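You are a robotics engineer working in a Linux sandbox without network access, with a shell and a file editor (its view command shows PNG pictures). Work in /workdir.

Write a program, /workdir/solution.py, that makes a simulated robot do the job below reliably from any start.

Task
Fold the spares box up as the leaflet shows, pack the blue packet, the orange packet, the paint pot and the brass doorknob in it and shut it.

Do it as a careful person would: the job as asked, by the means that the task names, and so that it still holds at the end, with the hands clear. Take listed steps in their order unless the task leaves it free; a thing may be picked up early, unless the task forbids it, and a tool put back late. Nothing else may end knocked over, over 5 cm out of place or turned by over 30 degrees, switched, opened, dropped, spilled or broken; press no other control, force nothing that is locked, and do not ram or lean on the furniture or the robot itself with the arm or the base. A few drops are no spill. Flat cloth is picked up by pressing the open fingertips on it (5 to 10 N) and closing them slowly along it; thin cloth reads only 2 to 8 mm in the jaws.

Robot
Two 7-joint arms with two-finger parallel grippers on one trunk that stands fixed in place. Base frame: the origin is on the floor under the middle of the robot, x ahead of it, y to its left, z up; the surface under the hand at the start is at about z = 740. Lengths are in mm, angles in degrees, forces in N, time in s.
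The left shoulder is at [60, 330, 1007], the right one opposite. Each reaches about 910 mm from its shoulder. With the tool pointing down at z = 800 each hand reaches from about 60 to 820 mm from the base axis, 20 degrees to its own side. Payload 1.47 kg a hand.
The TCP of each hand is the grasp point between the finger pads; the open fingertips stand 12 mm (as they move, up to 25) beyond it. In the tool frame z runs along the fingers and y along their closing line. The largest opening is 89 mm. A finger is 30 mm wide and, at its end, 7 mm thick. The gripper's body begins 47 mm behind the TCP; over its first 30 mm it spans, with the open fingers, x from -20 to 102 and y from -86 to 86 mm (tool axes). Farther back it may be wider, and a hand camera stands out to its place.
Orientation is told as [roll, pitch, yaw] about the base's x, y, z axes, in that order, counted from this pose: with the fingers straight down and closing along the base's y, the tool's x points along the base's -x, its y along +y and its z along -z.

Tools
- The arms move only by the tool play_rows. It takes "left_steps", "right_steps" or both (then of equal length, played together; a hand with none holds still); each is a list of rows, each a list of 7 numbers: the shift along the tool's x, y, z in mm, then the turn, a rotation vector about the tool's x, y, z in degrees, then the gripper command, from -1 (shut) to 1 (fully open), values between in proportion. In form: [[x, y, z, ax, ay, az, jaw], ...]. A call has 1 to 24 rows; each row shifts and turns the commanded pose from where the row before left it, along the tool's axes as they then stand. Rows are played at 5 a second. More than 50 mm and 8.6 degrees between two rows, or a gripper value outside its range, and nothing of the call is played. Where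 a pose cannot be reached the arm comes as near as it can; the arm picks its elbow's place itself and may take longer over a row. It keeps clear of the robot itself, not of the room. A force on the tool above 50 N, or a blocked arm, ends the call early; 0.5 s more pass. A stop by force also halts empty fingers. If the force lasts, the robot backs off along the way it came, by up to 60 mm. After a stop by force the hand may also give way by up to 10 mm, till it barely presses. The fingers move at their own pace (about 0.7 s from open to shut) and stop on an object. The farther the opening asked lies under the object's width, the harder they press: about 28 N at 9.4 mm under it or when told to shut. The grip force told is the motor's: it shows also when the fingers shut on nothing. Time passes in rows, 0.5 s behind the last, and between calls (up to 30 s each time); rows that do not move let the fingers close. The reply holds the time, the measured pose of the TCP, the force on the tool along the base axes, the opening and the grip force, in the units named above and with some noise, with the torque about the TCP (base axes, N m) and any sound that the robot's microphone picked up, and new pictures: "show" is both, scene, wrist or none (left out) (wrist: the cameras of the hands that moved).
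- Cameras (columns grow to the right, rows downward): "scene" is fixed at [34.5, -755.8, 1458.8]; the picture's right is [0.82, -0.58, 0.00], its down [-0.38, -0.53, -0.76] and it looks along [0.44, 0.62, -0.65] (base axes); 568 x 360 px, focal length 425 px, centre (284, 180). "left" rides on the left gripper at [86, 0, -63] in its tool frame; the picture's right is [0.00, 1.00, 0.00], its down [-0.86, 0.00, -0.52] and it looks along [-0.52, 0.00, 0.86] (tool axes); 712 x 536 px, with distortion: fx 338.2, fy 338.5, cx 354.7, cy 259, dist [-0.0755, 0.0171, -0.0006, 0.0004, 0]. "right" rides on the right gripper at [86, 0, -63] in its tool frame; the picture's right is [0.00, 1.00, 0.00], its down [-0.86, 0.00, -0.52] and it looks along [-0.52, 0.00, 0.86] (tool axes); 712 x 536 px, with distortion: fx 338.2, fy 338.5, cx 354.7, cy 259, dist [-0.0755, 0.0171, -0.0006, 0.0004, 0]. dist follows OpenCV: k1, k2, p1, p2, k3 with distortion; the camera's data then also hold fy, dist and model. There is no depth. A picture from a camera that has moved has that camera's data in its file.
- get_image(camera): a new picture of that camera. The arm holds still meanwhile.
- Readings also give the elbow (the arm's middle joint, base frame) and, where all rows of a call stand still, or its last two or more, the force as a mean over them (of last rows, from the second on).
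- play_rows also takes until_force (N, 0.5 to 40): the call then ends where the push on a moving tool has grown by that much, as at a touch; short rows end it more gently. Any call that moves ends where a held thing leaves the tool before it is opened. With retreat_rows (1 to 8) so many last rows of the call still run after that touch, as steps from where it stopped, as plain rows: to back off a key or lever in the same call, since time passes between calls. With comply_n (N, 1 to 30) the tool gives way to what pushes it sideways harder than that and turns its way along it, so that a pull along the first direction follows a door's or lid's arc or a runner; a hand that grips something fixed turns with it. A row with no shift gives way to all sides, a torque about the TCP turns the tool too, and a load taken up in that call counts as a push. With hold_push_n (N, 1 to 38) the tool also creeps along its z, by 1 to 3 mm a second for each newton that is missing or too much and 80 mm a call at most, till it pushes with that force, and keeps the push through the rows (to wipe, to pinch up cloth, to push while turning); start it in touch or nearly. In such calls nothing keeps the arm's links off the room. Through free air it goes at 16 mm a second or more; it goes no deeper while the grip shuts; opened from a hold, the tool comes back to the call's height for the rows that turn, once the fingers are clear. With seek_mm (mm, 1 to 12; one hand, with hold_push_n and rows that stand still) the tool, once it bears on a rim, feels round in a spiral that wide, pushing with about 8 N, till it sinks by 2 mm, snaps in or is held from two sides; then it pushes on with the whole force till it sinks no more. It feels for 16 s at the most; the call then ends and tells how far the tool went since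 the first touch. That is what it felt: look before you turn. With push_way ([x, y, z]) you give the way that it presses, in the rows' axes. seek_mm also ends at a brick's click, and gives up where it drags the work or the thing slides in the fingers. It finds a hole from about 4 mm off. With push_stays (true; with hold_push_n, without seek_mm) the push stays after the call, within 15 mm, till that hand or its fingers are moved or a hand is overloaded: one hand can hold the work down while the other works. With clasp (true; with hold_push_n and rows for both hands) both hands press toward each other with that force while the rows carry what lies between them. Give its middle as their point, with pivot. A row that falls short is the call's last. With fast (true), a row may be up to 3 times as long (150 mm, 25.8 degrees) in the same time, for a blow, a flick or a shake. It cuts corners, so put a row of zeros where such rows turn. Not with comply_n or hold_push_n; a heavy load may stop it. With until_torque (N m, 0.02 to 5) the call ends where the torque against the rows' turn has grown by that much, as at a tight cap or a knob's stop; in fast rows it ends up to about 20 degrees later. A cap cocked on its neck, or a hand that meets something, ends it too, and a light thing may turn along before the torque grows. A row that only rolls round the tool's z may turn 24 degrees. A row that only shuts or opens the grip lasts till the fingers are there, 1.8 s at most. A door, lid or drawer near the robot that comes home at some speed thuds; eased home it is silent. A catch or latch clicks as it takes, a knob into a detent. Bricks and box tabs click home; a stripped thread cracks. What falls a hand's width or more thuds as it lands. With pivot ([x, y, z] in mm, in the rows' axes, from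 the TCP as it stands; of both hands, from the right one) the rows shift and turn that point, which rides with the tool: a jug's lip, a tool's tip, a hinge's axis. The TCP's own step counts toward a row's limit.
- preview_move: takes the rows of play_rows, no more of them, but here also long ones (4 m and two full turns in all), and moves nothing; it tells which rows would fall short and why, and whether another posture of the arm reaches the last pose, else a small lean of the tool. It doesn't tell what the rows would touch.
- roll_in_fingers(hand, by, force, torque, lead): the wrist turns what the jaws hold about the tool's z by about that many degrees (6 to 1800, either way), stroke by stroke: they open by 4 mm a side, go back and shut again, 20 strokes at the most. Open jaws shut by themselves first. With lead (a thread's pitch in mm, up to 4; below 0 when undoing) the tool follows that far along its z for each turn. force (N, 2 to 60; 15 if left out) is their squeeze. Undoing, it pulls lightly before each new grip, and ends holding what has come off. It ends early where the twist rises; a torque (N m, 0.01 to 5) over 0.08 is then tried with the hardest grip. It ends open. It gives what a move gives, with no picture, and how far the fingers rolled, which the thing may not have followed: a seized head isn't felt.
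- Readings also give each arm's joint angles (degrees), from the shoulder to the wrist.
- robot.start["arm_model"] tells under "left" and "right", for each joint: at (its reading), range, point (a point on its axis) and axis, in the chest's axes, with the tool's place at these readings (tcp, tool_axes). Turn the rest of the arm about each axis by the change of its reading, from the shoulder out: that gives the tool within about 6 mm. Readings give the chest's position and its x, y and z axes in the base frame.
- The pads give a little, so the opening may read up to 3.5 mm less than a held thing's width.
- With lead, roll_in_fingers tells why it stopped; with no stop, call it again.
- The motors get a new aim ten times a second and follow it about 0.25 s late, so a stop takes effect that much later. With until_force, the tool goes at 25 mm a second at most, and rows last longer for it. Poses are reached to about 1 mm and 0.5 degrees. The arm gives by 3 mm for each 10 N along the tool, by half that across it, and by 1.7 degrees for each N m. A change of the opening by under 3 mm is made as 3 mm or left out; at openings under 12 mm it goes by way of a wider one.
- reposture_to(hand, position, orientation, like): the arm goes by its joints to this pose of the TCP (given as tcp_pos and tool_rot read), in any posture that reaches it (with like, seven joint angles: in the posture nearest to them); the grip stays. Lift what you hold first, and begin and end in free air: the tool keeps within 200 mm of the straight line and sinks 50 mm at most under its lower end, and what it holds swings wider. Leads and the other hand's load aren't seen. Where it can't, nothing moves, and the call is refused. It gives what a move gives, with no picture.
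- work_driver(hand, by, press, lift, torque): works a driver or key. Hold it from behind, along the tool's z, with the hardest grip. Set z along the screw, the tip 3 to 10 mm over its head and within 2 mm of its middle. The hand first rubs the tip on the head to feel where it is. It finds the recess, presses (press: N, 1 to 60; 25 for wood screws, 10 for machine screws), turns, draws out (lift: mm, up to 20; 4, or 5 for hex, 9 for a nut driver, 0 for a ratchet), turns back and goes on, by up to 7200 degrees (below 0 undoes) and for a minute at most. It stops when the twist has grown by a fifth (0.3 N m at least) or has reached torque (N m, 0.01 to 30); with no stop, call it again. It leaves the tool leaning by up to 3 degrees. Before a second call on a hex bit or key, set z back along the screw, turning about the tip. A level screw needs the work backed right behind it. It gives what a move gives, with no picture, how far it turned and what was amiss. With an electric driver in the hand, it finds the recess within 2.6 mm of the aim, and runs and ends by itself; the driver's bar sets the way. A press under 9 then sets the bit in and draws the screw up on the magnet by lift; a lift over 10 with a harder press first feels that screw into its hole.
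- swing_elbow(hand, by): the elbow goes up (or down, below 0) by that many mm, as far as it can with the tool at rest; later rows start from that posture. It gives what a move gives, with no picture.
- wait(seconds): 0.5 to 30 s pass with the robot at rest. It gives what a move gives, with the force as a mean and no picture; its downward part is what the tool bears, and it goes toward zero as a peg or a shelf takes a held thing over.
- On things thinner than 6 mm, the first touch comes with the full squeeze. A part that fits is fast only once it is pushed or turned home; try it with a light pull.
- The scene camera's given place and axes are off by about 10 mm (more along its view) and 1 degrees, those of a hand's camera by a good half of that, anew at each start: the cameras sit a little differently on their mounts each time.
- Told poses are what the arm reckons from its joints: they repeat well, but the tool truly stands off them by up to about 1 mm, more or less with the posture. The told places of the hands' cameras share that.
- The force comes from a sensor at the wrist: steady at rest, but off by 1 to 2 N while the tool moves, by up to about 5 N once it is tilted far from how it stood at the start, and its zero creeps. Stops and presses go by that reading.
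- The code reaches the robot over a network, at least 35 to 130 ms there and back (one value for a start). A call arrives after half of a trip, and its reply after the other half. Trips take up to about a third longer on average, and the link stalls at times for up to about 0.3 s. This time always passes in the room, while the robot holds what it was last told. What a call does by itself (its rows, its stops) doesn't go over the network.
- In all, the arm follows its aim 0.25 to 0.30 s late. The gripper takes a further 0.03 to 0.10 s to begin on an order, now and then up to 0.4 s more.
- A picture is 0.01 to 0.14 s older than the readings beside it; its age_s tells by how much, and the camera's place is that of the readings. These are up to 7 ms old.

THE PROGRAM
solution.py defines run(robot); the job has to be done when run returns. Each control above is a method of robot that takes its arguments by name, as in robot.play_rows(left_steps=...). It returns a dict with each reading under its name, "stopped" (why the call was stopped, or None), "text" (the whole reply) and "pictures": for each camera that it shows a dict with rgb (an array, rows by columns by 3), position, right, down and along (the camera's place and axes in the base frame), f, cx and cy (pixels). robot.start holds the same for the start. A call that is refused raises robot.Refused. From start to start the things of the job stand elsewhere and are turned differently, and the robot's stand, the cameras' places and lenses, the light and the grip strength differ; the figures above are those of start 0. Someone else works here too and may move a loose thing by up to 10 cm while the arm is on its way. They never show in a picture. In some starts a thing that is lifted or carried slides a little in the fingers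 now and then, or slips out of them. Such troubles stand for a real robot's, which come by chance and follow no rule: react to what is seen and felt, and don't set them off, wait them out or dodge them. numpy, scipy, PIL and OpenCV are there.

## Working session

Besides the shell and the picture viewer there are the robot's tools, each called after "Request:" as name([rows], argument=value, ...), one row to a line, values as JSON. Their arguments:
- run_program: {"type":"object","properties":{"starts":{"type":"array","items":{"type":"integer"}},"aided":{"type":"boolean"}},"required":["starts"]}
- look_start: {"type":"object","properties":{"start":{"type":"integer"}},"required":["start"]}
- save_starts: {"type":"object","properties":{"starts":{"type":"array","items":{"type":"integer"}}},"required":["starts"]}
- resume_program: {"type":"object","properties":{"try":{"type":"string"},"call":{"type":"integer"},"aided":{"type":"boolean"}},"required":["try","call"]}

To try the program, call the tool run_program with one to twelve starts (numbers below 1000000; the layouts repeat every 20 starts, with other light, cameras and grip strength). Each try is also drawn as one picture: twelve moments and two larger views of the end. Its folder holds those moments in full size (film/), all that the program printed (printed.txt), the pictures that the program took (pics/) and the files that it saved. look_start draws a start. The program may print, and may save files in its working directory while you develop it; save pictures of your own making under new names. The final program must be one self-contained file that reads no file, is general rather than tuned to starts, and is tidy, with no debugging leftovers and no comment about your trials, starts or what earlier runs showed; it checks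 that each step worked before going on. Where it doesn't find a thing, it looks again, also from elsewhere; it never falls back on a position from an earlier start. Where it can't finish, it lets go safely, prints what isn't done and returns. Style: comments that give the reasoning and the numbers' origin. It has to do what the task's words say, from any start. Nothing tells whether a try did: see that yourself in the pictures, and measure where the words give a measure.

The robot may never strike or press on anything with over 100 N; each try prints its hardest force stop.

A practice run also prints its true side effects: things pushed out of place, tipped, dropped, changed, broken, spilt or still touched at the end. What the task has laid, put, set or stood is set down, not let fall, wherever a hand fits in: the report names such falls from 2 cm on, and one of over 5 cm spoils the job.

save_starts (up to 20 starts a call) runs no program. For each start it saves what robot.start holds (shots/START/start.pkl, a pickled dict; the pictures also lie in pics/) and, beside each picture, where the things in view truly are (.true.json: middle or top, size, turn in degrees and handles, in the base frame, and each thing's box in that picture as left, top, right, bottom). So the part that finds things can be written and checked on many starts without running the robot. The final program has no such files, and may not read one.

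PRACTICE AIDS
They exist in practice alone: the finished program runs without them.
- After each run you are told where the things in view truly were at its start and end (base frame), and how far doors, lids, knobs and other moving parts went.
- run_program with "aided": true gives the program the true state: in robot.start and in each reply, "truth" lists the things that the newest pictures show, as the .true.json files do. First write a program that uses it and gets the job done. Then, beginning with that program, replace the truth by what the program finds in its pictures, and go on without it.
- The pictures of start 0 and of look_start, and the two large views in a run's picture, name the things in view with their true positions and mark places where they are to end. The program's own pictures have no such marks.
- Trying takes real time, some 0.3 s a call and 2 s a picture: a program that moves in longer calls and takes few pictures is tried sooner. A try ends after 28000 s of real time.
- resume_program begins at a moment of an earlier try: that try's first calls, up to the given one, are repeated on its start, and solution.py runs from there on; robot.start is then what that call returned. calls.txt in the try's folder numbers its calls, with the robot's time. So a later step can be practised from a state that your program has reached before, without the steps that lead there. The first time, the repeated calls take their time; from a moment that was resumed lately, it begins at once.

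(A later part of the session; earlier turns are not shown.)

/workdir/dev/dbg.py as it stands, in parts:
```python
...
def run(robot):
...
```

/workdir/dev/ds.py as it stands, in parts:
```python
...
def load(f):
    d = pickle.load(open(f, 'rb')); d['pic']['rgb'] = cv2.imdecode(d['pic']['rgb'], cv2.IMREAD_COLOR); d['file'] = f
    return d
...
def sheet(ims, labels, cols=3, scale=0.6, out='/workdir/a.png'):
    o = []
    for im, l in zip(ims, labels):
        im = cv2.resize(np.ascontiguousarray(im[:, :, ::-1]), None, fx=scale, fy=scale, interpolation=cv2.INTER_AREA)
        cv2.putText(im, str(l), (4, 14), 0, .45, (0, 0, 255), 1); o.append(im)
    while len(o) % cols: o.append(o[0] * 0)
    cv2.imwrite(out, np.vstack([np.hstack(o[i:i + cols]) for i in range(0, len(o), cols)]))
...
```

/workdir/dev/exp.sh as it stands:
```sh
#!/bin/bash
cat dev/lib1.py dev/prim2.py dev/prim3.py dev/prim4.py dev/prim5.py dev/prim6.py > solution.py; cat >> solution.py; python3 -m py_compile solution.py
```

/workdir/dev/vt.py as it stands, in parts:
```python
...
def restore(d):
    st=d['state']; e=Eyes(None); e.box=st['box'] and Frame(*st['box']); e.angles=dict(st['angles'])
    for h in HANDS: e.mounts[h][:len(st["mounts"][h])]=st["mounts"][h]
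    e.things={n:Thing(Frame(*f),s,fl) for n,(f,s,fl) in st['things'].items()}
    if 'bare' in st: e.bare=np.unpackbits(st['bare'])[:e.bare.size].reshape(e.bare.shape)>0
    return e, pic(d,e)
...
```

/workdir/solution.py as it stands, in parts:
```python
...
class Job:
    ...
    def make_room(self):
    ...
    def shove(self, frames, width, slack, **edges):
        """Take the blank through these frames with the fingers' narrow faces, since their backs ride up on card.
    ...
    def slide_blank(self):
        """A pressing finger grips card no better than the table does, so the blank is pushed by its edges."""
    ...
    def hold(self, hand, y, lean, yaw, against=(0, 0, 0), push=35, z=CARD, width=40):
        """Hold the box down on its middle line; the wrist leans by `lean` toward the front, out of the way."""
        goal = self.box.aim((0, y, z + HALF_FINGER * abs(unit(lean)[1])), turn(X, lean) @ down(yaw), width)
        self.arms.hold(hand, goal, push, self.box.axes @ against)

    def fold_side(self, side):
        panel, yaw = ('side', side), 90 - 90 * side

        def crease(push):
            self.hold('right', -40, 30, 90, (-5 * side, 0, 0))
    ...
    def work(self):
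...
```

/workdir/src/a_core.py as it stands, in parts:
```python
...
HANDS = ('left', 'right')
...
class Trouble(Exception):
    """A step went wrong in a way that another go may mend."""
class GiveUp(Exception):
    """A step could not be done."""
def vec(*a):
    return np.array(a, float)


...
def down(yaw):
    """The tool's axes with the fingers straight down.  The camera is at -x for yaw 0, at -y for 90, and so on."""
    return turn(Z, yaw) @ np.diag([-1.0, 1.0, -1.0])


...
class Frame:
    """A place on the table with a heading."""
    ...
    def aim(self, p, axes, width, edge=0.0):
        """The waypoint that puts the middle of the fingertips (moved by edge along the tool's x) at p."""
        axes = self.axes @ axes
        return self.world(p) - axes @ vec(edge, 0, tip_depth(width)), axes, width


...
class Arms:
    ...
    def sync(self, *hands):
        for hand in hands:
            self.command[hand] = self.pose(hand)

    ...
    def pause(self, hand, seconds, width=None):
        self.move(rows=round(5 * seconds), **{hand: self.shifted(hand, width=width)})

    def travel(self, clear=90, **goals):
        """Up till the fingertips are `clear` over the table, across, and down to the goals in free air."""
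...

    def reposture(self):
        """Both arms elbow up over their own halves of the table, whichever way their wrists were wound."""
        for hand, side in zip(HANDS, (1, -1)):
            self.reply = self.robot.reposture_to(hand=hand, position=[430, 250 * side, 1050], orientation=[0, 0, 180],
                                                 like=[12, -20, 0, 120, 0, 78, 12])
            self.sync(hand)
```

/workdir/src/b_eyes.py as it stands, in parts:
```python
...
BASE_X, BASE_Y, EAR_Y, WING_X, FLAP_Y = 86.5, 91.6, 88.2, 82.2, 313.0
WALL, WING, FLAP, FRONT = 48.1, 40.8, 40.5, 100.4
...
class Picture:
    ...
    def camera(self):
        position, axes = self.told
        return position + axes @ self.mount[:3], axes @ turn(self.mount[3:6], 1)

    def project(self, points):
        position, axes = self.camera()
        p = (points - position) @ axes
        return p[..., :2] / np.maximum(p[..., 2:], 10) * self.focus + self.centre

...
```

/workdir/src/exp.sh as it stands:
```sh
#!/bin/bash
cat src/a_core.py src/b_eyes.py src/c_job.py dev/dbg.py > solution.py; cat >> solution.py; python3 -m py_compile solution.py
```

Request:
run_program(starts=[8,9,10,11,13,15], aided=true)

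```text
start 8: the program ran to its end; ended at 786 s after 415 calls; force stops 0; side effects: none; picture: runs/066_start8/film.png
truly, at the start (base frame, mm): spares box middle [374.0, 136.0, 741.0], turned 8.0 degrees; blue packet middle [351.0, -160.0, 751.0], turned -74.0 degrees; spares box inside top [374.0, 137.0, 743.0], turned 8.0 degrees; orange packet middle [310.0, -248.0, 752.0], turned 153.0 degrees; paint pot middle [246.0, -54.0, 758.0], turned -19.0 degrees; brass doorknob middle [338.0, -87.0, 755.0], turned 57.0 degrees; spares box right side middle [484.0, 152.0, 741.0], turned to 0.0 degrees (shut 90.0, open 0.0); spares box right back ear middle [467.0, 266.0, 741.0], turned to 0.0 degrees (shut 90.0, open 0.0); spares box back wall middle [358.0, 250.0, 741.0], turned to -0.0 degrees (shut 90.0, open 0.0); spares box right front ear middle [500.0, 35.0, 741.0], turned to -0.0 degrees (shut 90.0, open 0.0); spares box front wall middle [391.0, 21.0, 741.0], turned to -0.0 degrees (shut 90.0, open 0.0); spares box wall top middle [395.0, -6.0, 741.0], turned to -0.0 degrees (shut 90.0, open 0.0); spares box left side middle [265.0, 120.0, 741.0], turned to 0.0 degrees (shut 90.0, open 0.0); spares box left back ear middle [248.0, 234.0, 741.0], turned to 0.0 degrees (shut 90.0, open 0.0); spares box inner wall middle [399.0, -33.0, 741.0], turned to 0.0 degrees (shut 90.0, open 0.0); spares box right lid wing middle [441.0, 377.0, 741.0], turned to 0.0 degrees (shut 90.0, open 0.0)
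truly, at the end (base frame, mm): spares box middle [377.0, -67.0, 741.0], turned 0.0 degrees; spares box inside top [377.0, -65.0, 743.0], turned 0.0 degrees; spares box right lid wing middle [457.0, -63.0, 771.0], turned to 96.9 degrees (shut 90.0, open 0.0); spares box right side middle [464.0, -67.0, 766.0], turned to 89.9 degrees (shut 90.0, open 0.0); spares box lid middle [377.0, -60.0, 789.0], turned to 92.6 degrees (shut 90.0, open 0.0); spares box wall top middle [377.0, -155.0, 790.0], turned to 89.5 degrees (shut 90.0, open 0.0); spares box right front ear middle [434.0, -155.0, 766.0], turned to 89.6 degrees (shut 90.0, open 0.0); spares box right back ear middle [437.0, 22.0, 766.0], turned to 89.4 degrees (shut 90.0, open 0.0); spares box lid flap middle [377.0, -147.0, 770.0], turned to 87.0 degrees (shut 90.0, open 0.0); spares box inner wall middle [377.0, -151.0, 766.0], turned to 89.6 degrees (shut 90.0, open 0.0); spares box front wall middle [377.0, -159.0, 766.0], turned to 89.4 degrees (shut 90.0, open 0.0); spares box back wall middle [378.0, 26.0, 766.0], turned to 87.4 degrees (shut 90.0, open 0.0); spares box left lid wing middle [297.0, -63.0, 771.0], turned to 96.8 degrees (shut 90.0, open 0.0); spares box left side middle [291.0, -66.0, 766.0], turned to 91.5 degrees (shut 90.0, open 0.0); blue work shorts middle [862.0, -150.0, 743.0], its own corners (two of the hem, then the upper outer ends) [[1100.0, -467.0, 747.0], [1100.0, 167.0, 747.0], [620.0, 48.0, 747.0], [621.0, -345.0, 751.0]], the middle of its top edge [620.0, -150.0, 742.0], 100% lying open
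truly, parts that move: spares box right side turns from 90 (shut) to 0 (open) degrees: 0 at the start, 0 to 157.8 on the way, 89.9 at the end; spares box right back ear turns from 90 (shut) to 0 (open) degrees: 0 at the start, -68.5 to 156.2 on the way, 89.4 at the end; spares box back wall turns from 90 (shut) to 0 (open) degrees: -0 at the start, -0.1 to 90.5 on the way, 87.4 at the end; spares box right front ear turns from 90 (shut) to 0 (open) degrees: -0 at the start, -68.5 to 155.8 on the way, 89.6 at the end; spares box front wall turns from 90 (shut) to 0 (open) degrees: -0 at the start, -0 to 90.5 on the way, 89.4 at the end; spares box wall top turns from 90 (shut) to 0 (open) degrees: -0 at the start, -0 to 98 on the way, 89.5 at the end; spares box left side turns from 90 (shut) to 0 (open) degrees: 0 at the start, 0 to 159.6 on the way, 91.5 at the end; spares box left back ear turns from 90 (shut) to 0 (open) degrees: 0 at the start, -74.5 to 156 on the way, 89.5 at the end
cal 0.88 q 0.96 [-0.6 -0.6] -0.3 n 12; making room for the blank: stopped in row 4 (right hand): the held thing left the tool; the commanded pose is now the measured one
AGAIN making room for the blank; edge 190.0 n 26; at [375. -66.] -0.1; clickclick packing: stopped in row 5 (right hand): the held thing left the tool; the commanded pose is now the measured one
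AGAIN packing; DONE

start 9: the program ran to its end; ended at 768 s after 400 calls; force stops 0; side effects: none; picture: runs/066_start9/film.png
truly, at the start (base frame, mm): spares box middle [382.0, 44.0, 741.0], turned 16.0 degrees; blue packet middle [366.0, -435.0, 751.0], turned 6.0 degrees; spares box inside top [382.0, 45.0, 743.0], turned 16.0 degrees; orange packet middle [473.0, -287.0, 752.0], turned -32.0 degrees; paint pot middle [401.0, -204.0, 758.0], turned -29.0 degrees; brass doorknob middle [350.0, -277.0, 755.0], turned -111.0 degrees; spares box right front ear middle [521.0, -39.0, 741.0], turned to -0.0 degrees (shut 90.0, open 0.0); spares box right side middle [489.0, 74.0, 741.0], turned to 0.0 degrees (shut 90.0, open 0.0); spares box front wall middle [414.0, -68.0, 741.0], turned to -0.0 degrees (shut 90.0, open 0.0); spares box wall top middle [422.0, -94.0, 741.0], turned to -0.0 degrees (shut 90.0, open 0.0); spares box inner wall middle [429.0, -120.0, 741.0], turned to 0.0 degrees (shut 90.0, open 0.0); spares box left front ear middle [309.0, -100.0, 741.0], turned to -0.0 degrees (shut 90.0, open 0.0); spares box right back ear middle [456.0, 185.0, 741.0], turned to 0.0 degrees (shut 90.0, open 0.0); spares box left side middle [276.0, 13.0, 741.0], turned to 0.0 degrees (shut 90.0, open 0.0); spares box back wall middle [350.0, 155.0, 741.0], turned to -0.0 degrees (shut 90.0, open 0.0); spares box leaflet middle [698.0, 191.0, 873.0], turned -92.0 degrees
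truly, at the end (base frame, mm): spares box middle [398.0, -66.0, 741.0], turned 0.0 degrees; spares box inside top [398.0, -64.0, 743.0], turned 0.0 degrees; spares box right lid wing middle [477.0, -61.0, 771.0], turned to 96.9 degrees (shut 90.0, open 0.0); spares box right side middle [485.0, -65.0, 766.0], turned to 89.2 degrees (shut 90.0, open 0.0); spares box lid middle [398.0, -59.0, 789.0], turned to 92.7 degrees (shut 90.0, open 0.0); spares box wall top middle [398.0, -154.0, 790.0], turned to 89.4 degrees (shut 90.0, open 0.0); spares box right front ear middle [456.0, -154.0, 766.0], turned to 89.6 degrees (shut 90.0, open 0.0); spares box right back ear middle [457.0, 23.0, 766.0], turned to 89.4 degrees (shut 90.0, open 0.0); spares box lid flap middle [398.0, -146.0, 770.0], turned to 86.9 degrees (shut 90.0, open 0.0); spares box inner wall middle [398.0, -151.0, 766.0], turned to 89.7 degrees (shut 90.0, open 0.0); spares box front wall middle [398.0, -158.0, 766.0], turned to 89.4 degrees (shut 90.0, open 0.0); spares box back wall middle [397.0, 27.0, 766.0], turned to 87.4 degrees (shut 90.0, open 0.0); spares box left lid wing middle [318.0, -62.0, 771.0], turned to 96.7 degrees (shut 90.0, open 0.0); spares box left side middle [312.0, -66.0, 766.0], turned to 91.3 degrees (shut 90.0, open 0.0); spares box leaflet middle [698.0, 191.0, 873.0], turned -92.0 degrees
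truly, parts that move: spares box right front ear turns from 90 (shut) to 0 (open) degrees: -0 at the start, -60.8 to 157.6 on the way, 89.6 at the end; spares box right side turns from 90 (shut) to 0 (open) degrees: 0 at the start, 0 to 155.5 on the way, 89.2 at the end; spares box front wall turns from 90 (shut) to 0 (open) degrees: -0 at the start, -0 to 90.6 on the way, 89.4 at the end; spares box wall top turns from 90 (shut) to 0 (open) degrees: -0 at the start, -0 to 98.7 on the way, 89.4 at the end; spares box inner wall turns from 90 (shut) to 0 (open) degrees: 0 at the start, 0 to 99.3 on the way, 89.7 at the end; spares box left front ear turns from 90 (shut) to 0 (open) degrees: -0 at the start, -75.5 to 158.2 on the way, 89.6 at the end; spares box right back ear turns from 90 (shut) to 0 (open) degrees: 0 at the start, -60.7 to 156.7 on the way, 89.4 at the end; spares box left side turns from 90 (shut) to 0 (open) degrees: 0 at the start, 0 to 160 on the way, 91.3 at the end
cal 0.84 q 0.81 [ 0.  -0.6] 0.3 n 12; edge 238.0 n 21; at [391. -56.] 0.4; clickclick packing: stopped in row 10 (right hand): the held thing left the tool; the commanded pose is now the measured one
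AGAIN packing; DONE

start 10: the program ran to its end; ended at 757 s after 390 calls; force stops 0; side effects: none; picture: runs/066_start10/film.png
truly, at the start (base frame, mm): spares box middle [329.0, 220.0, 741.0], turned 2.0 degrees; blue packet middle [401.0, -95.0, 751.0], turned 9.0 degrees; spares box inside top [328.0, 222.0, 743.0], turned 2.0 degrees; orange packet middle [458.0, -276.0, 752.0], turned 106.0 degrees; paint pot middle [296.0, -163.0, 758.0], turned -15.0 degrees; brass doorknob middle [275.0, -232.0, 755.0], turned 76.0 degrees; spares box right side middle [439.0, 223.0, 741.0], turned to 0.0 degrees (shut 90.0, open 0.0); spares box right front ear middle [442.0, 106.0, 741.0], turned to -0.0 degrees (shut 90.0, open 0.0); spares box front wall middle [332.0, 104.0, 741.0], turned to -0.0 degrees (shut 90.0, open 0.0); spares box right back ear middle [436.0, 338.0, 741.0], turned to 0.0 degrees (shut 90.0, open 0.0); spares box wall top middle [332.0, 77.0, 741.0], turned to -0.0 degrees (shut 90.0, open 0.0); spares box back wall middle [325.0, 336.0, 741.0], turned to -0.0 degrees (shut 90.0, open 0.0); spares box inner wall middle [333.0, 50.0, 741.0], turned to 0.0 degrees (shut 90.0, open 0.0); spares box left side middle [218.0, 217.0, 741.0], turned to 0.0 degrees (shut 90.0, open 0.0); spares box left front ear middle [221.0, 100.0, 741.0], turned to -0.0 degrees (shut 90.0, open 0.0); spares box left back ear middle [215.0, 332.0, 741.0], turned to 0.0 degrees (shut 90.0, open 0.0)
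truly, at the end (base frame, mm): spares box middle [377.0, -76.0, 741.0], turned 0.0 degrees; spares box inside top [377.0, -75.0, 743.0], turned 0.0 degrees; spares box right lid wing middle [457.0, -72.0, 770.0], turned to 97.6 degrees (shut 90.0, open 0.0); spares box right side middle [464.0, -76.0, 766.0], turned to 89.9 degrees (shut 90.0, open 0.0); spares box lid middle [377.0, -69.0, 789.0], turned to 93.0 degrees (shut 90.0, open 0.0); spares box wall top middle [377.0, -165.0, 789.0], turned to 93.9 degrees (shut 90.0, open 0.0); spares box right front ear middle [435.0, -165.0, 766.0], turned to 89.6 degrees (shut 90.0, open 0.0); spares box right back ear middle [436.0, 12.0, 765.0], turned to 89.4 degrees (shut 90.0, open 0.0); spares box lid flap middle [377.0, -156.0, 768.0], turned to 86.6 degrees (shut 90.0, open 0.0); spares box inner wall middle [377.0, -161.0, 765.0], turned to 85.2 degrees (shut 90.0, open 0.0); spares box front wall middle [377.0, -168.0, 766.0], turned to 89.4 degrees (shut 90.0, open 0.0); spares box back wall middle [377.0, 16.0, 766.0], turned to 87.4 degrees (shut 90.0, open 0.0); spares box left lid wing middle [297.0, -72.0, 770.0], turned to 95.7 degrees (shut 90.0, open 0.0); spares box left side middle [291.0, -76.0, 766.0], turned to 90.3 degrees (shut 90.0, open 0.0); blue work shorts middle [862.0, -150.0, 743.0], its own corners (two of the hem, then the upper outer ends) [[1100.0, -467.0, 747.0], [1100.0, 167.0, 747.0], [620.0, 48.0, 747.0], [621.0, -345.0, 751.0]], the middle of its top edge [620.0, -150.0, 742.0], 100% lying open
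truly, parts that move: spares box right side turns from 90 (shut) to 0 (open) degrees: 0 at the start, 0 to 158.4 on the way, 89.9 at the end; spares box right front ear turns from 90 (shut) to 0 (open) degrees: -0 at the start, -70.5 to 156.1 on the way, 89.6 at the end; spares box front wall turns from 90 (shut) to 0 (open) degrees: -0 at the start, -0 to 90.5 on the way, 89.4 at the end; spares box right back ear turns from 90 (shut) to 0 (open) degrees: 0 at the start, -70.5 to 157.9 on the way, 89.4 at the end; spares box wall top turns from 90 (shut) to 0 (open) degrees: -0 at the start, -0 to 97.5 on the way, 93.9 at the end; spares box back wall turns from 90 (shut) to 0 (open) degrees: -0 at the start, -0.1 to 90.5 on the way, 87.4 at the end; spares box inner wall turns from 90 (shut) to 0 (open) degrees: 0 at the start, 0 to 109.3 on the way, 85.2 at the end; spares box left side turns from 90 (shut) to 0 (open) degrees: 0 at the start, 0 to 159 on the way, 90.3 at the end
cal 0.75 q 0.98 [-1.1 -0.2] -0.3 n 12; edge 190.0 n 22; at [374. -67.] 0.0; clickclick DONE

start 11: the program ran to its end; ended at 719 s after 381 calls; force stops 0; side effects: none; picture: runs/066_start11/film.png
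truly, at the start (base frame, mm): spares box middle [411.0, 55.0, 741.0], turned 19.0 degrees; blue packet middle [486.0, -296.0, 751.0], turned 27.0 degrees; spares box inside top [411.0, 56.0, 743.0], turned 19.0 degrees; orange packet middle [467.0, -187.0, 752.0], turned -34.0 degrees; paint pot middle [432.0, -425.0, 758.0], turned 154.0 degrees; brass doorknob middle [285.0, -185.0, 755.0], turned 65.0 degrees; spares box front wall middle [449.0, -55.0, 741.0], turned to -0.0 degrees (shut 90.0, open 0.0); spares box wall top middle [458.0, -80.0, 741.0], turned to -0.0 degrees (shut 90.0, open 0.0); spares box right front ear middle [554.0, -20.0, 741.0], turned to -0.0 degrees (shut 90.0, open 0.0); spares box right side middle [516.0, 91.0, 741.0], turned to 0.0 degrees (shut 90.0, open 0.0); spares box inner wall middle [467.0, -106.0, 741.0], turned to 0.0 degrees (shut 90.0, open 0.0); spares box left front ear middle [345.0, -92.0, 741.0], turned to -0.0 degrees (shut 90.0, open 0.0); spares box left side middle [307.0, 19.0, 741.0], turned to 0.0 degrees (shut 90.0, open 0.0); spares box back wall middle [373.0, 164.0, 741.0], turned to -0.0 degrees (shut 90.0, open 0.0); spares box right back ear middle [478.0, 200.0, 741.0], turned to 0.0 degrees (shut 90.0, open 0.0); spares box left back ear middle [269.0, 128.0, 741.0], turned to 0.0 degrees (shut 90.0, open 0.0)
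truly, at the end (base frame, mm): spares box middle [391.0, -63.0, 741.0], turned -1.0 degrees; spares box inside top [391.0, -61.0, 743.0], turned -1.0 degrees; spares box right lid wing middle [471.0, -60.0, 770.0], turned to 96.7 degrees (shut 90.0, open 0.0); spares box right side middle [477.0, -65.0, 766.0], turned to 90.3 degrees (shut 90.0, open 0.0); spares box lid middle [391.0, -55.0, 789.0], turned to 92.9 degrees (shut 90.0, open 0.0); spares box wall top middle [389.0, -151.0, 789.0], turned to 91.0 degrees (shut 90.0, open 0.0); spares box right back ear middle [452.0, 25.0, 765.0], turned to 89.4 degrees (shut 90.0, open 0.0); spares box lid flap middle [389.0, -143.0, 769.0], turned to 86.8 degrees (shut 90.0, open 0.0); spares box inner wall middle [389.0, -147.0, 766.0], turned to 88.2 degrees (shut 90.0, open 0.0); spares box front wall middle [389.0, -154.0, 766.0], turned to 89.4 degrees (shut 90.0, open 0.0); spares box back wall middle [393.0, 30.0, 766.0], turned to 87.4 degrees (shut 90.0, open 0.0); spares box left lid wing middle [311.0, -57.0, 770.0], turned to 95.1 degrees (shut 90.0, open 0.0); spares box left side middle [305.0, -61.0, 766.0], turned to 90.4 degrees (shut 90.0, open 0.0); spares box leaflet middle [726.0, 286.0, 873.0], turned -96.0 degrees
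truly, parts that move: spares box front wall turns from 90 (shut) to 0 (open) degrees: -0 at the start, -0 to 90.6 on the way, 89.4 at the end; spares box wall top turns from 90 (shut) to 0 (open) degrees: -0 at the start, -0 to 98.5 on the way, 91 at the end; spares box right front ear turns from 90 (shut) to 0 (open) degrees: -0 at the start, -71.2 to 156.1 on the way, 89.6 at the end; spares box right side turns from 90 (shut) to 0 (open) degrees: 0 at the start, 0 to 158.7 on the way, 90.3 at the end; spares box inner wall turns from 90 (shut) to 0 (open) degrees: 0 at the start, 0 to 109.1 on the way, 88.2 at the end; spares box left front ear turns from 90 (shut) to 0 (open) degrees: -0 at the start, -72.5 to 158.2 on the way, 89.6 at the end; spares box left side turns from 90 (shut) to 0 (open) degrees: 0 at the start, 0 to 159 on the way, 90.4 at the end; spares box back wall turns from 90 (shut) to 0 (open) degrees: -0 at the start, -0.1 to 90.5 on the way, 87.4 at the end
cal 0.85 q 0.70 [-0.3 -0.9] 0.2 n 12; 15?ora None; edge 238.0 n 21; at [389. -58.] 0.2; 28 [-2,3] s93/93; clickclick DONE

start 13: the program ran to its end; ended at 727 s after 384 calls; force stops 0; side effects: none; picture: runs/066_start13/film.png
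truly, at the start (base frame, mm): spares box middle [386.0, 21.0, 741.0], turned -28.0 degrees; blue packet middle [297.0, -275.0, 751.0], turned -37.0 degrees; spares box inside top [387.0, 22.0, 743.0], turned -28.0 degrees; orange packet middle [396.0, -316.0, 752.0], turned -40.0 degrees; paint pot middle [446.0, -419.0, 758.0], turned 16.0 degrees; brass doorknob middle [564.0, -181.0, 755.0], turned 78.0 degrees; spares box right side middle [483.0, -32.0, 741.0], turned to 0.0 degrees (shut 90.0, open 0.0); spares box right back ear middle [538.0, 70.0, 741.0], turned to 0.0 degrees (shut 90.0, open 0.0); spares box back wall middle [441.0, 123.0, 741.0], turned to -0.0 degrees (shut 90.0, open 0.0); spares box right front ear middle [428.0, -135.0, 741.0], turned to -0.0 degrees (shut 90.0, open 0.0); spares box front wall middle [331.0, -81.0, 741.0], turned to -0.0 degrees (shut 90.0, open 0.0); spares box left side middle [289.0, 73.0, 741.0], turned to 0.0 degrees (shut 90.0, open 0.0); spares box left back ear middle [343.0, 175.0, 741.0], turned to 0.0 degrees (shut 90.0, open 0.0); spares box right lid wing middle [583.0, 175.0, 741.0], turned to 0.0 degrees (shut 90.0, open 0.0); spares box wall top middle [318.0, -105.0, 741.0], turned to -0.0 degrees (shut 90.0, open 0.0); spares box lid middle [493.0, 220.0, 741.0], turned to 0.0 degrees (shut 90.0, open 0.0)
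truly, at the end (base frame, mm): spares box middle [393.0, -60.0, 741.0], turned -2.0 degrees; spares box inside top [393.0, -58.0, 743.0], turned -2.0 degrees; spares box right lid wing middle [472.0, -58.0, 770.0], turned to 97.6 degrees (shut 90.0, open 0.0); spares box right side middle [479.0, -62.0, 766.0], turned to 90.8 degrees (shut 90.0, open 0.0); spares box lid middle [393.0, -53.0, 789.0], turned to 93.0 degrees (shut 90.0, open 0.0); spares box wall top middle [390.0, -148.0, 789.0], turned to 92.6 degrees (shut 90.0, open 0.0); spares box lid flap middle [390.0, -140.0, 769.0], turned to 86.7 degrees (shut 90.0, open 0.0); spares box inner wall middle [390.0, -144.0, 766.0], turned to 86.5 degrees (shut 90.0, open 0.0); spares box front wall middle [390.0, -151.0, 766.0], turned to 89.4 degrees (shut 90.0, open 0.0); spares box back wall middle [395.0, 33.0, 766.0], turned to 87.4 degrees (shut 90.0, open 0.0); spares box left lid wing middle [313.0, -53.0, 770.0], turned to 95.9 degrees (shut 90.0, open 0.0); spares box left side middle [307.0, -57.0, 766.0], turned to 91.5 degrees (shut 90.0, open 0.0); spares box leaflet middle [719.0, 283.0, 873.0], turned -83.0 degrees
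truly, parts that move: spares box right side turns from 90 (shut) to 0 (open) degrees: 0 at the start, 0 to 158.2 on the way, 90.8 at the end; spares box right back ear turns from 90 (shut) to 0 (open) degrees: 0 at the start, -69.9 to 157.1 on the way, 89.5 at the end; spares box back wall turns from 90 (shut) to 0 (open) degrees: -0 at the start, -0.1 to 90.5 on the way, 87.4 at the end; spares box right front ear turns from 90 (shut) to 0 (open) degrees: -0 at the start, -69.9 to 156.9 on the way, 89.6 at the end; spares box front wall turns from 90 (shut) to 0 (open) degrees: -0 at the start, -0 to 90.5 on the way, 89.4 at the end; spares box left side turns from 90 (shut) to 0 (open) degrees: 0 at the start, 0 to 159.8 on the way, 91.5 at the end; spares box left back ear turns from 90 (shut) to 0 (open) degrees: 0 at the start, -75.1 to 156.7 on the way, 89.5 at the end; spares box right lid wing turns from 90 (shut) to 0 (open) degrees: 0 at the start, 0 to 168.8 on the way, 97.6 at the end
cal 0.79 q 0.69 [-0.5 -0.3] -0.4 n 12; edge 238.0 n 21; at [390. -58.] -0.4; clickclick 47 [1,-3] f62/65; 49?ora None; DONE

start 15: the program ran to its end; ended at 743 s after 391 calls; force stops 0; side effects: none; picture: runs/066_start15/film.png
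truly, at the start (base frame, mm): spares box middle [398.0, 208.0, 741.0], turned 14.0 degrees; blue packet middle [317.0, -295.0, 751.0], turned -63.0 degrees; spares box inside top [397.0, 210.0, 743.0], turned 14.0 degrees; orange packet middle [472.0, -150.0, 752.0], turned -89.0 degrees; paint pot middle [297.0, -193.0, 758.0], turned -4.0 degrees; brass doorknob middle [411.0, -43.0, 755.0], turned 11.0 degrees; spares box front wall middle [425.0, 96.0, 741.0], turned to -0.0 degrees (shut 90.0, open 0.0); spares box wall top middle [431.0, 69.0, 741.0], turned to -0.0 degrees (shut 90.0, open 0.0); spares box right front ear middle [533.0, 120.0, 741.0], turned to -0.0 degrees (shut 90.0, open 0.0); spares box inner wall middle [438.0, 43.0, 741.0], turned to 0.0 degrees (shut 90.0, open 0.0); spares box right side middle [505.0, 234.0, 741.0], turned to 0.0 degrees (shut 90.0, open 0.0); spares box left front ear middle [318.0, 68.0, 741.0], turned to -0.0 degrees (shut 90.0, open 0.0); spares box left side middle [290.0, 182.0, 741.0], turned to 0.0 degrees (shut 90.0, open 0.0); spares box back wall middle [370.0, 321.0, 741.0], turned to -0.0 degrees (shut 90.0, open 0.0); spares box right back ear middle [478.0, 346.0, 741.0], turned to 0.0 degrees (shut 90.0, open 0.0); spares box left back ear middle [263.0, 294.0, 741.0], turned to 0.0 degrees (shut 90.0, open 0.0)
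truly, at the end (base frame, mm): spares box middle [376.0, -75.0, 741.0], turned 0.0 degrees; spares box inside top [376.0, -73.0, 743.0], turned 0.0 degrees; spares box right lid wing middle [455.0, -71.0, 771.0], turned to 98.3 degrees (shut 90.0, open 0.0); spares box right side middle [462.0, -75.0, 766.0], turned to 90.4 degrees (shut 90.0, open 0.0); spares box lid middle [376.0, -68.0, 789.0], turned to 92.8 degrees (shut 90.0, open 0.0); spares box wall top middle [376.0, -163.0, 789.0], turned to 90.7 degrees (shut 90.0, open 0.0); spares box right front ear middle [433.0, -163.0, 765.0], turned to 89.6 degrees (shut 90.0, open 0.0); spares box right back ear middle [436.0, 13.0, 765.0], turned to 89.4 degrees (shut 90.0, open 0.0); spares box lid flap middle [376.0, -155.0, 769.0], turned to 86.8 degrees (shut 90.0, open 0.0); spares box inner wall middle [376.0, -159.0, 766.0], turned to 88.5 degrees (shut 90.0, open 0.0); spares box front wall middle [376.0, -167.0, 766.0], turned to 89.4 degrees (shut 90.0, open 0.0); spares box back wall middle [377.0, 18.0, 766.0], turned to 87.4 degrees (shut 90.0, open 0.0); spares box left lid wing middle [296.0, -70.0, 770.0], turned to 96.0 degrees (shut 90.0, open 0.0); spares box left side middle [290.0, -74.0, 766.0], turned to 91.2 degrees (shut 90.0, open 0.0); blue work shorts middle [862.0, -150.0, 743.0], its own corners (two of the hem, then the upper outer ends) [[1100.0, -467.0, 747.0], [1100.0, 167.0, 747.0], [620.0, 48.0, 747.0], [621.0, -345.0, 751.0]], the middle of its top edge [620.0, -150.0, 742.0], 100% lying open
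truly, parts that move: spares box front wall turns from 90 (shut) to 0 (open) degrees: -0 at the start, -0 to 90.6 on the way, 89.4 at the end; spares box wall top turns from 90 (shut) to 0 (open) degrees: -0 at the start, -0 to 98.9 on the way, 90.7 at the end; spares box right front ear turns from 90 (shut) to 0 (open) degrees: -0 at the start, -70.7 to 155.7 on the way, 89.6 at the end; spares box inner wall turns from 90 (shut) to 0 (open) degrees: 0 at the start, 0 to 109.2 on the way, 88.5 at the end; spares box right side turns from 90 (shut) to 0 (open) degrees: 0 at the start, 0 to 158.5 on the way, 90.4 at the end; spares box left front ear turns from 90 (shut) to 0 (open) degrees: -0 at the start, -73.6 to 158.2 on the way, 89.6 at the end; spares box left side turns from 90 (shut) to 0 (open) degrees: 0 at the start, 0 to 159.4 on the way, 91.2 at the end; spares box back wall turns from 90 (shut) to 0 (open) degrees: -0 at the start, -0.1 to 90.5 on the way, 87.4 at the end
cal 0.90 q 0.98 [ 0.6 -0.4] -0.0 n 12; edge 190.0 n 22; at [374. -65.] -0.1; clickclick 66 [1,-3] b0/0 l0; 68 [1,-3] b85/87 l92/93; 69 [1,-3] b86/87 l92/93; DONE
```

```bash
cd /workdir && ls *.png | head -30; python3 - <<'E'
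exec(open('/workdir/dev/vt.py').read())
import glob
best=[]
for r in ['065_start3','066_start9','066_start11','066_start13','065_start4']:
    for i,d in enumerate(ds.run(r)):
        l=d['now'].get('leaflet')
        if l:
            e,p=restore(d); c=vec(*l['centre']); q=p.project(c); 
            if 120<q[0]<590 and 60<q[1]<400: best.append((np.linalg.norm(p.camera()[0]-c),r,i,q.round()))
print(sorted(best,key=lambda b:b[0])[:6])
E
ls runs/00[2-4]*/ | head -30
```

```text
a.png
b.png
m0.png
m1.png
[]
runs/002_start0/:
calls.txt
film
film.png
pics
printed.txt
r.pkl
solution.py

runs/003_start4/:
calls.txt
film
film.png
pics
printed.txt
solution.py

runs/004_start4/:
calls.txt
film
film.png
pics
printed.txt
solution.py
```

View /workdir/runs/066_start9/film.png

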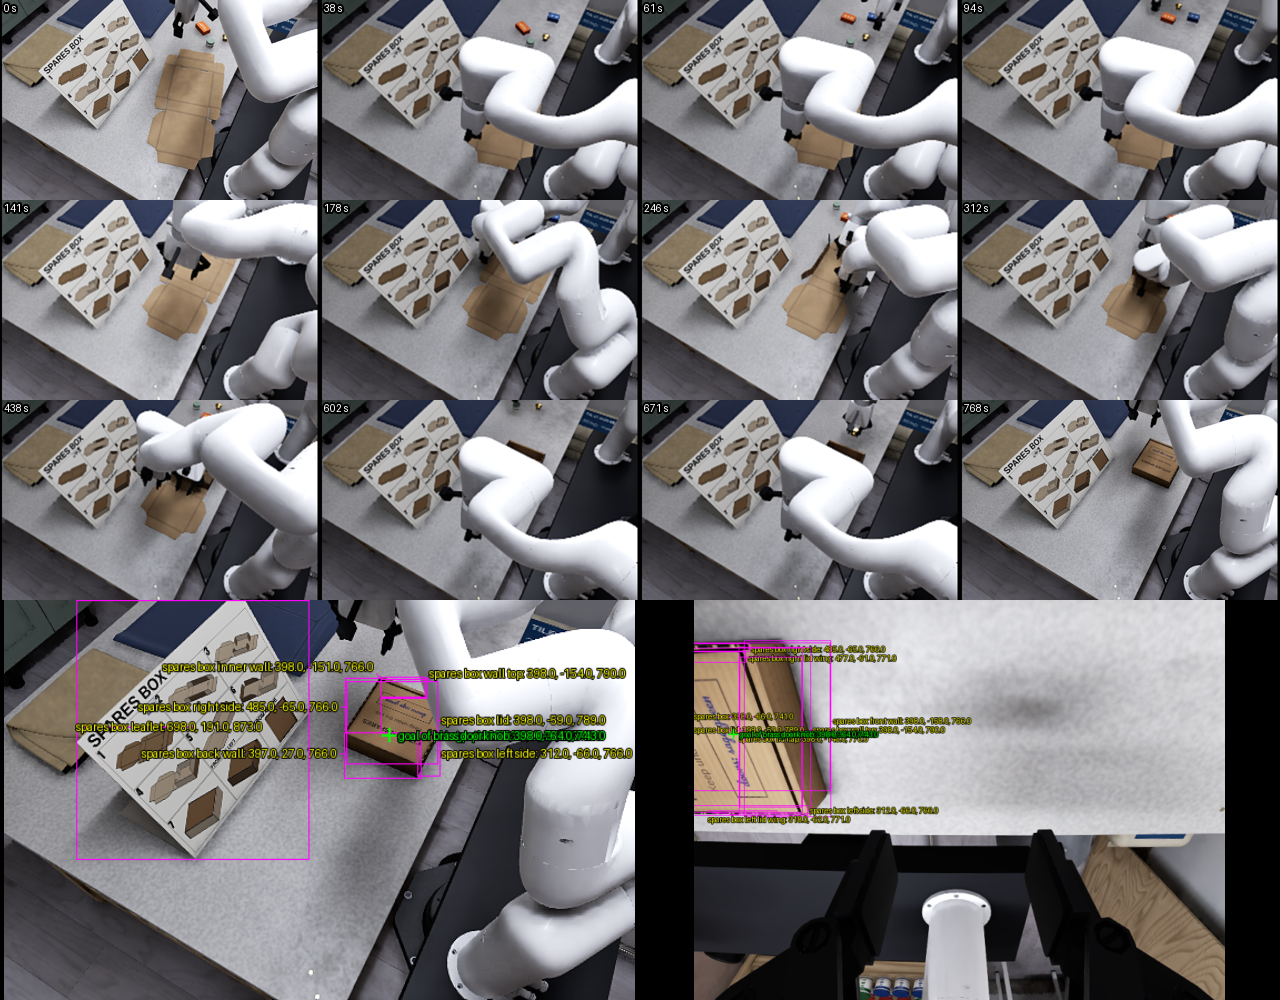

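```bash
cd /workdir && ls runs/002_start0/pics | head -30; ls runs/ | head -5; python3 - <<'E'
import sys,glob,cv2; sys.path.insert(0,'/workdir/dev'); import ds
F=sorted(glob.glob('/workdir/runs/002_start0/pics/*.png')+glob.glob('/workdir/runs/002_start0/pics/*.jpg'))
F=[f for f in F if 'scene' not in f]
ds.sheet([cv2.resize(cv2.imread(f)[:,:,::-1],(712,536)) for f in F[:12]],[f.split('/')[-1] for f in F[:12]],6,.25)
E
```

```text
000_left.json
000_left.png
000_right.json
000_right.png
000_scene.json
000_scene.png
001_left.json
001_left.png
001_scene.json
001_scene.png
002_left.json
002_left.png
003_left.json
003_left.png
004_left.json
004_left.png
006_left.json
006_left.png
007_left.json
007_left.png
007_scene.json
007_scene.png
008_left.json
008_left.png
008_scene.json
008_scene.png
009_left.json
009_left.png
009_scene.json
009_scene.png
002_start0
003_start4
004_start4
005_start4
006_start4
```

View /workdir/a.png

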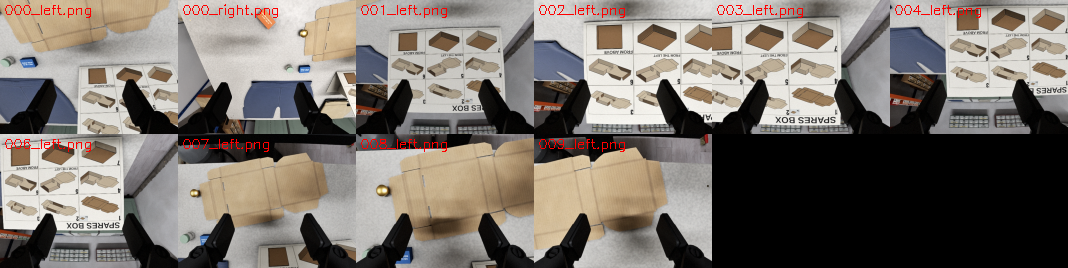

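```bash
cd /workdir && python3 - <<'E'
import cv2
a=cv2.imread('/workdir/runs/002_start0/pics/006_left.png')[::-1,::-1][130:536,190:712]
cv2.imwrite('/workdir/a.png',cv2.resize(a,None,fx=2,fy=2,interpolation=cv2.INTER_CUBIC))
E
```

```text
(no output)
```

View /workdir/a.png

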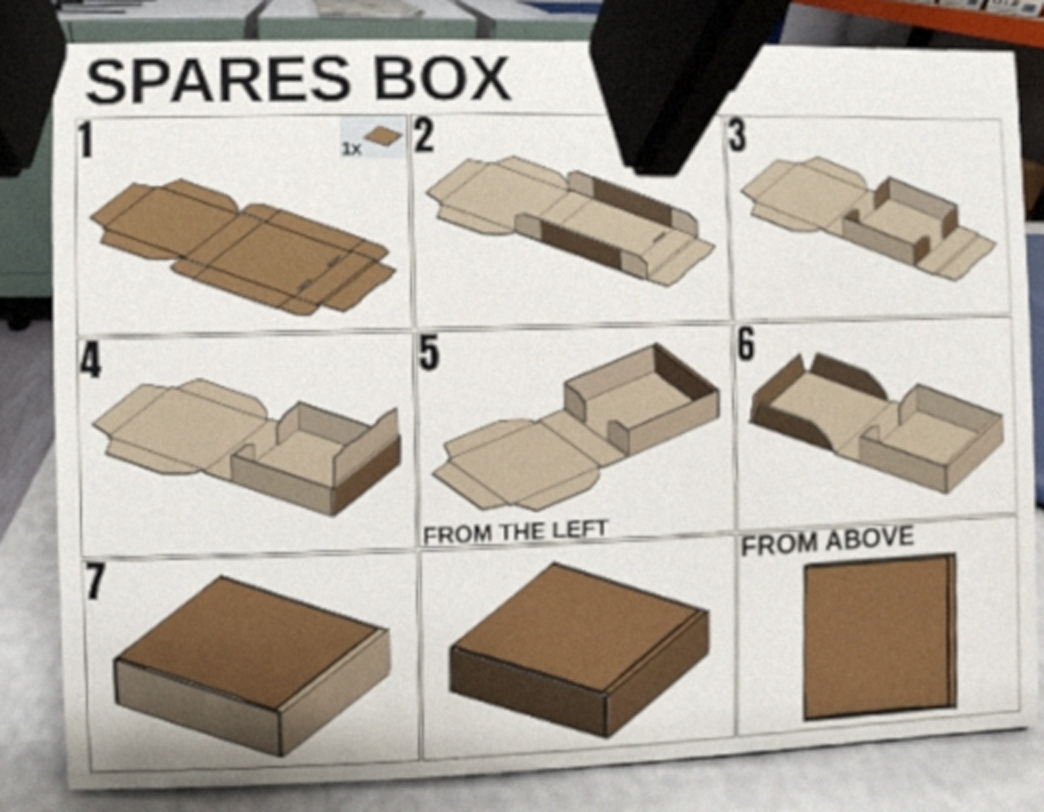

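```bash
cd /workdir && ls shots | tr '\n' ' '; python3 - <<'E'
import pickle,glob,numpy as np
np.set_printoptions(suppress=True, linewidth=200, legacy='1.25')
for k in range(20):
    try: s=pickle.load(open(f'/workdir/shots/{k}/start.pkl','rb'))
    except Exception as e: continue
    print(k,*[f"{np.round(s[h+'_tcp_pos']).astype(int).tolist()} y{s[h+'_tool_rot'][2]:.0f} j{np.round(s[h+'_joint angles']).astype(int)[[0,2,4,6]].tolist()}" for h in ('left','right')])
E
```

```text
0 1 10 11 12 13 14 15 16 17 18 19 2 3 4 5 6 7 8 9 0 [528, 28, 995] y0 j[10, 27, -8, -142] [438, -454, 1082] y0 j[-75, 45, 17, 146]
1 [462, -22, 1005] y0 j[25, 18, -4, -136] [443, -463, 1016] y0 j[-77, 50, 18, 145]
2 [413, 209, 1055] y0 j[38, -16, -6, -156] [443, -133, 1027] y0 j[54, -25, -5, -149]
3 [462, -31, 980] y0 j[30, 13, -3, -136] [282, -418, 996] y0 j[-50, 20, 16, 140]
4 [463, -4, 1067] y0 j[31, 10, -2, -139] [462, -433, 1031] y0 j[-65, 45, 13, 154]
5 [420, 195, 1057] y-0 j[38, -15, -5, -155] [446, -124, 1041] y0 j[43, -14, -2, -150]
6 [455, 84, 994] y0 j[28, 4, 0, -148] [406, -222, 1083] y0 j[79, -44, -24, -139]
7 [418, 199, 1025] y-0 j[38, -16, -6, -155] [428, -176, 1071] y0 j[84, -48, -20, -140]
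8 [433, 162, 1025] y0 j[40, -14, -3, -153] [422, -299, 1025] y0 j[65, -47, -26, -151]
9 [463, 0, 998] y0 j[23, 18, -3, -139] [408, -494, 1053] y0 j[-68, 35, 13, 142]
10 [419, 197, 1082] y0 j[64, -35, -13, -147] [458, -258, 1006] y0 j[87, -62, -33, -142]
11 [463, 8, 979] y0 j[25, 15, -2, -140] [409, -428, 1058] y0 j[-61, 36, 17, 148]
12 [381, 91, 1064] y0 j[50, -11, -3, -140] [388, -255, 1082] y-0 j[75, -41, -27, -139]
13 [462, 25, 1018] y0 j[24, 14, -1, -142] [421, -483, 1076] y-0 j[-66, 35, 12, 146]
14 [442, 138, 1018] y0 j[40, -13, -2, -151] [412, -209, 1039] y0 j[80, -47, -25, -138]
15 [441, 139, 1030] y-0 j[40, -13, -2, -151] [497, -257, 996] y-0 j[77, -63, -13, -160]
16 [462, -20, 1036] y0 j[29, 14, -3, -137] [452, -467, 974] y0 j[-66, 44, 11, 151]
17 [460, 57, 992] y0 j[29, 6, 0, -146] [425, -383, 1061] y0 j[-60, 40, 19, 153]
18 [388, 51, 1064] y0 j[33, 7, 1, -141] [447, -337, 1004] y0 j[70, -57, -30, -154]
19 [484, 90, 1016] y0 j[20, 9, 0, -150] [404, -226, 1082] y-0 j[78, -44, -24, -139]
```

```bash
cd /workdir && python3 - <<'E'
p='src/a_core.py'; s=open(p).read()
a=s.index("    def reposture(self):")
s=s[:a]+'''    def reposture(self):
        """Both arms elbow up over their own halves of the table, whichever way their wrists were wound."""
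        for hand, side in zip(HANDS, (1, -1)):
            for x, y, z in ((430, 250, 1050), (400, 360, 1100), (450, 160, 1080)):
                with suppress(self.robot.Refused):
                    self.reply = self.robot.reposture_to(hand=hand, position=[x, y * side, z], orientation=[0, 0, 180],
                                                         like=[12, -20, 0, 120, 0, 78, 12])
                    break
            else:
                raise GiveUp(f'the {hand} arm cannot get into its working posture')
            self.sync(hand)


'''
open(p,'w').write(s)
p='src/c_job.py'; s=open(p).read()
s=s.replace('''        """Hold the box down on its middle line; the wrist leans by `lean` toward the front, out of the way."""
''','''        """Hold the box down on its middle line; the wrist leans by `lean` toward the front, out of the way.

        A blank that has been moved is first brought back, as long as its ends are flat and can be pushed."""
        dx, dy, _ = self.box.origin - self.goal.origin
        if self.eyes.angles['front'] < 10 and (abs(dx) > 20 or not -50 < dy < 20 or abs(self.box.yaw) > 8):
            self.make_room()
            self.slide_blank()
''')
open(p,'w').write(s)
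E
cat > /tmp/inject.py <<'E'
def body(job):
    hold0, roll0, raise0 = job.hold, job.roll_front, job.raise_lid; n = dict(h=0, r=0, s=0)
    def hold(*a, **k):
        n['h'] += 1
        if n['h'] == 1:
            box = job.box; x, y, _ = box.origin
            job.shove([Frame(*q) for q in np.linspace((x, y, 0), (x - 12, y + 85, 6), 7)], 80, 2, left=((0, FLAP_Y + FLAP), 90, 270), right=((0, -195.5), 270, 270))
            job.eyes.box = box; job.arms.travel(left=box.aim((100, 60, 140), down(0), 80)); print('MOVED', end='; ')
        hold0(*a, **k)
    def roll():
        n['r'] += 1
        if n['r'] > 1: return roll0()
        m0, c = job.arms.move, [0]
        def mv(*a, **k):
            r = m0(*a, **k)
            if k.get('rows') == 2 and isinstance(k.get('right'), list): job.arms.move = m0; job.arms.pause('right', 3); raise Trouble('INJECT roll')
            return r
        job.arms.move = mv; roll0()
    def raise_lid(push):
        n['s'] += 1; lever = raise0(push)
        if n['s'] == 1: job.arms.pause('left', 4); raise Trouble('INJECT shut')
        return lever
    job.hold, job.roll_front, job.raise_lid = hold, roll, raise_lid
    job.work()
E
src/exp.sh < /tmp/inject.py
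```

```text
(no output)
```

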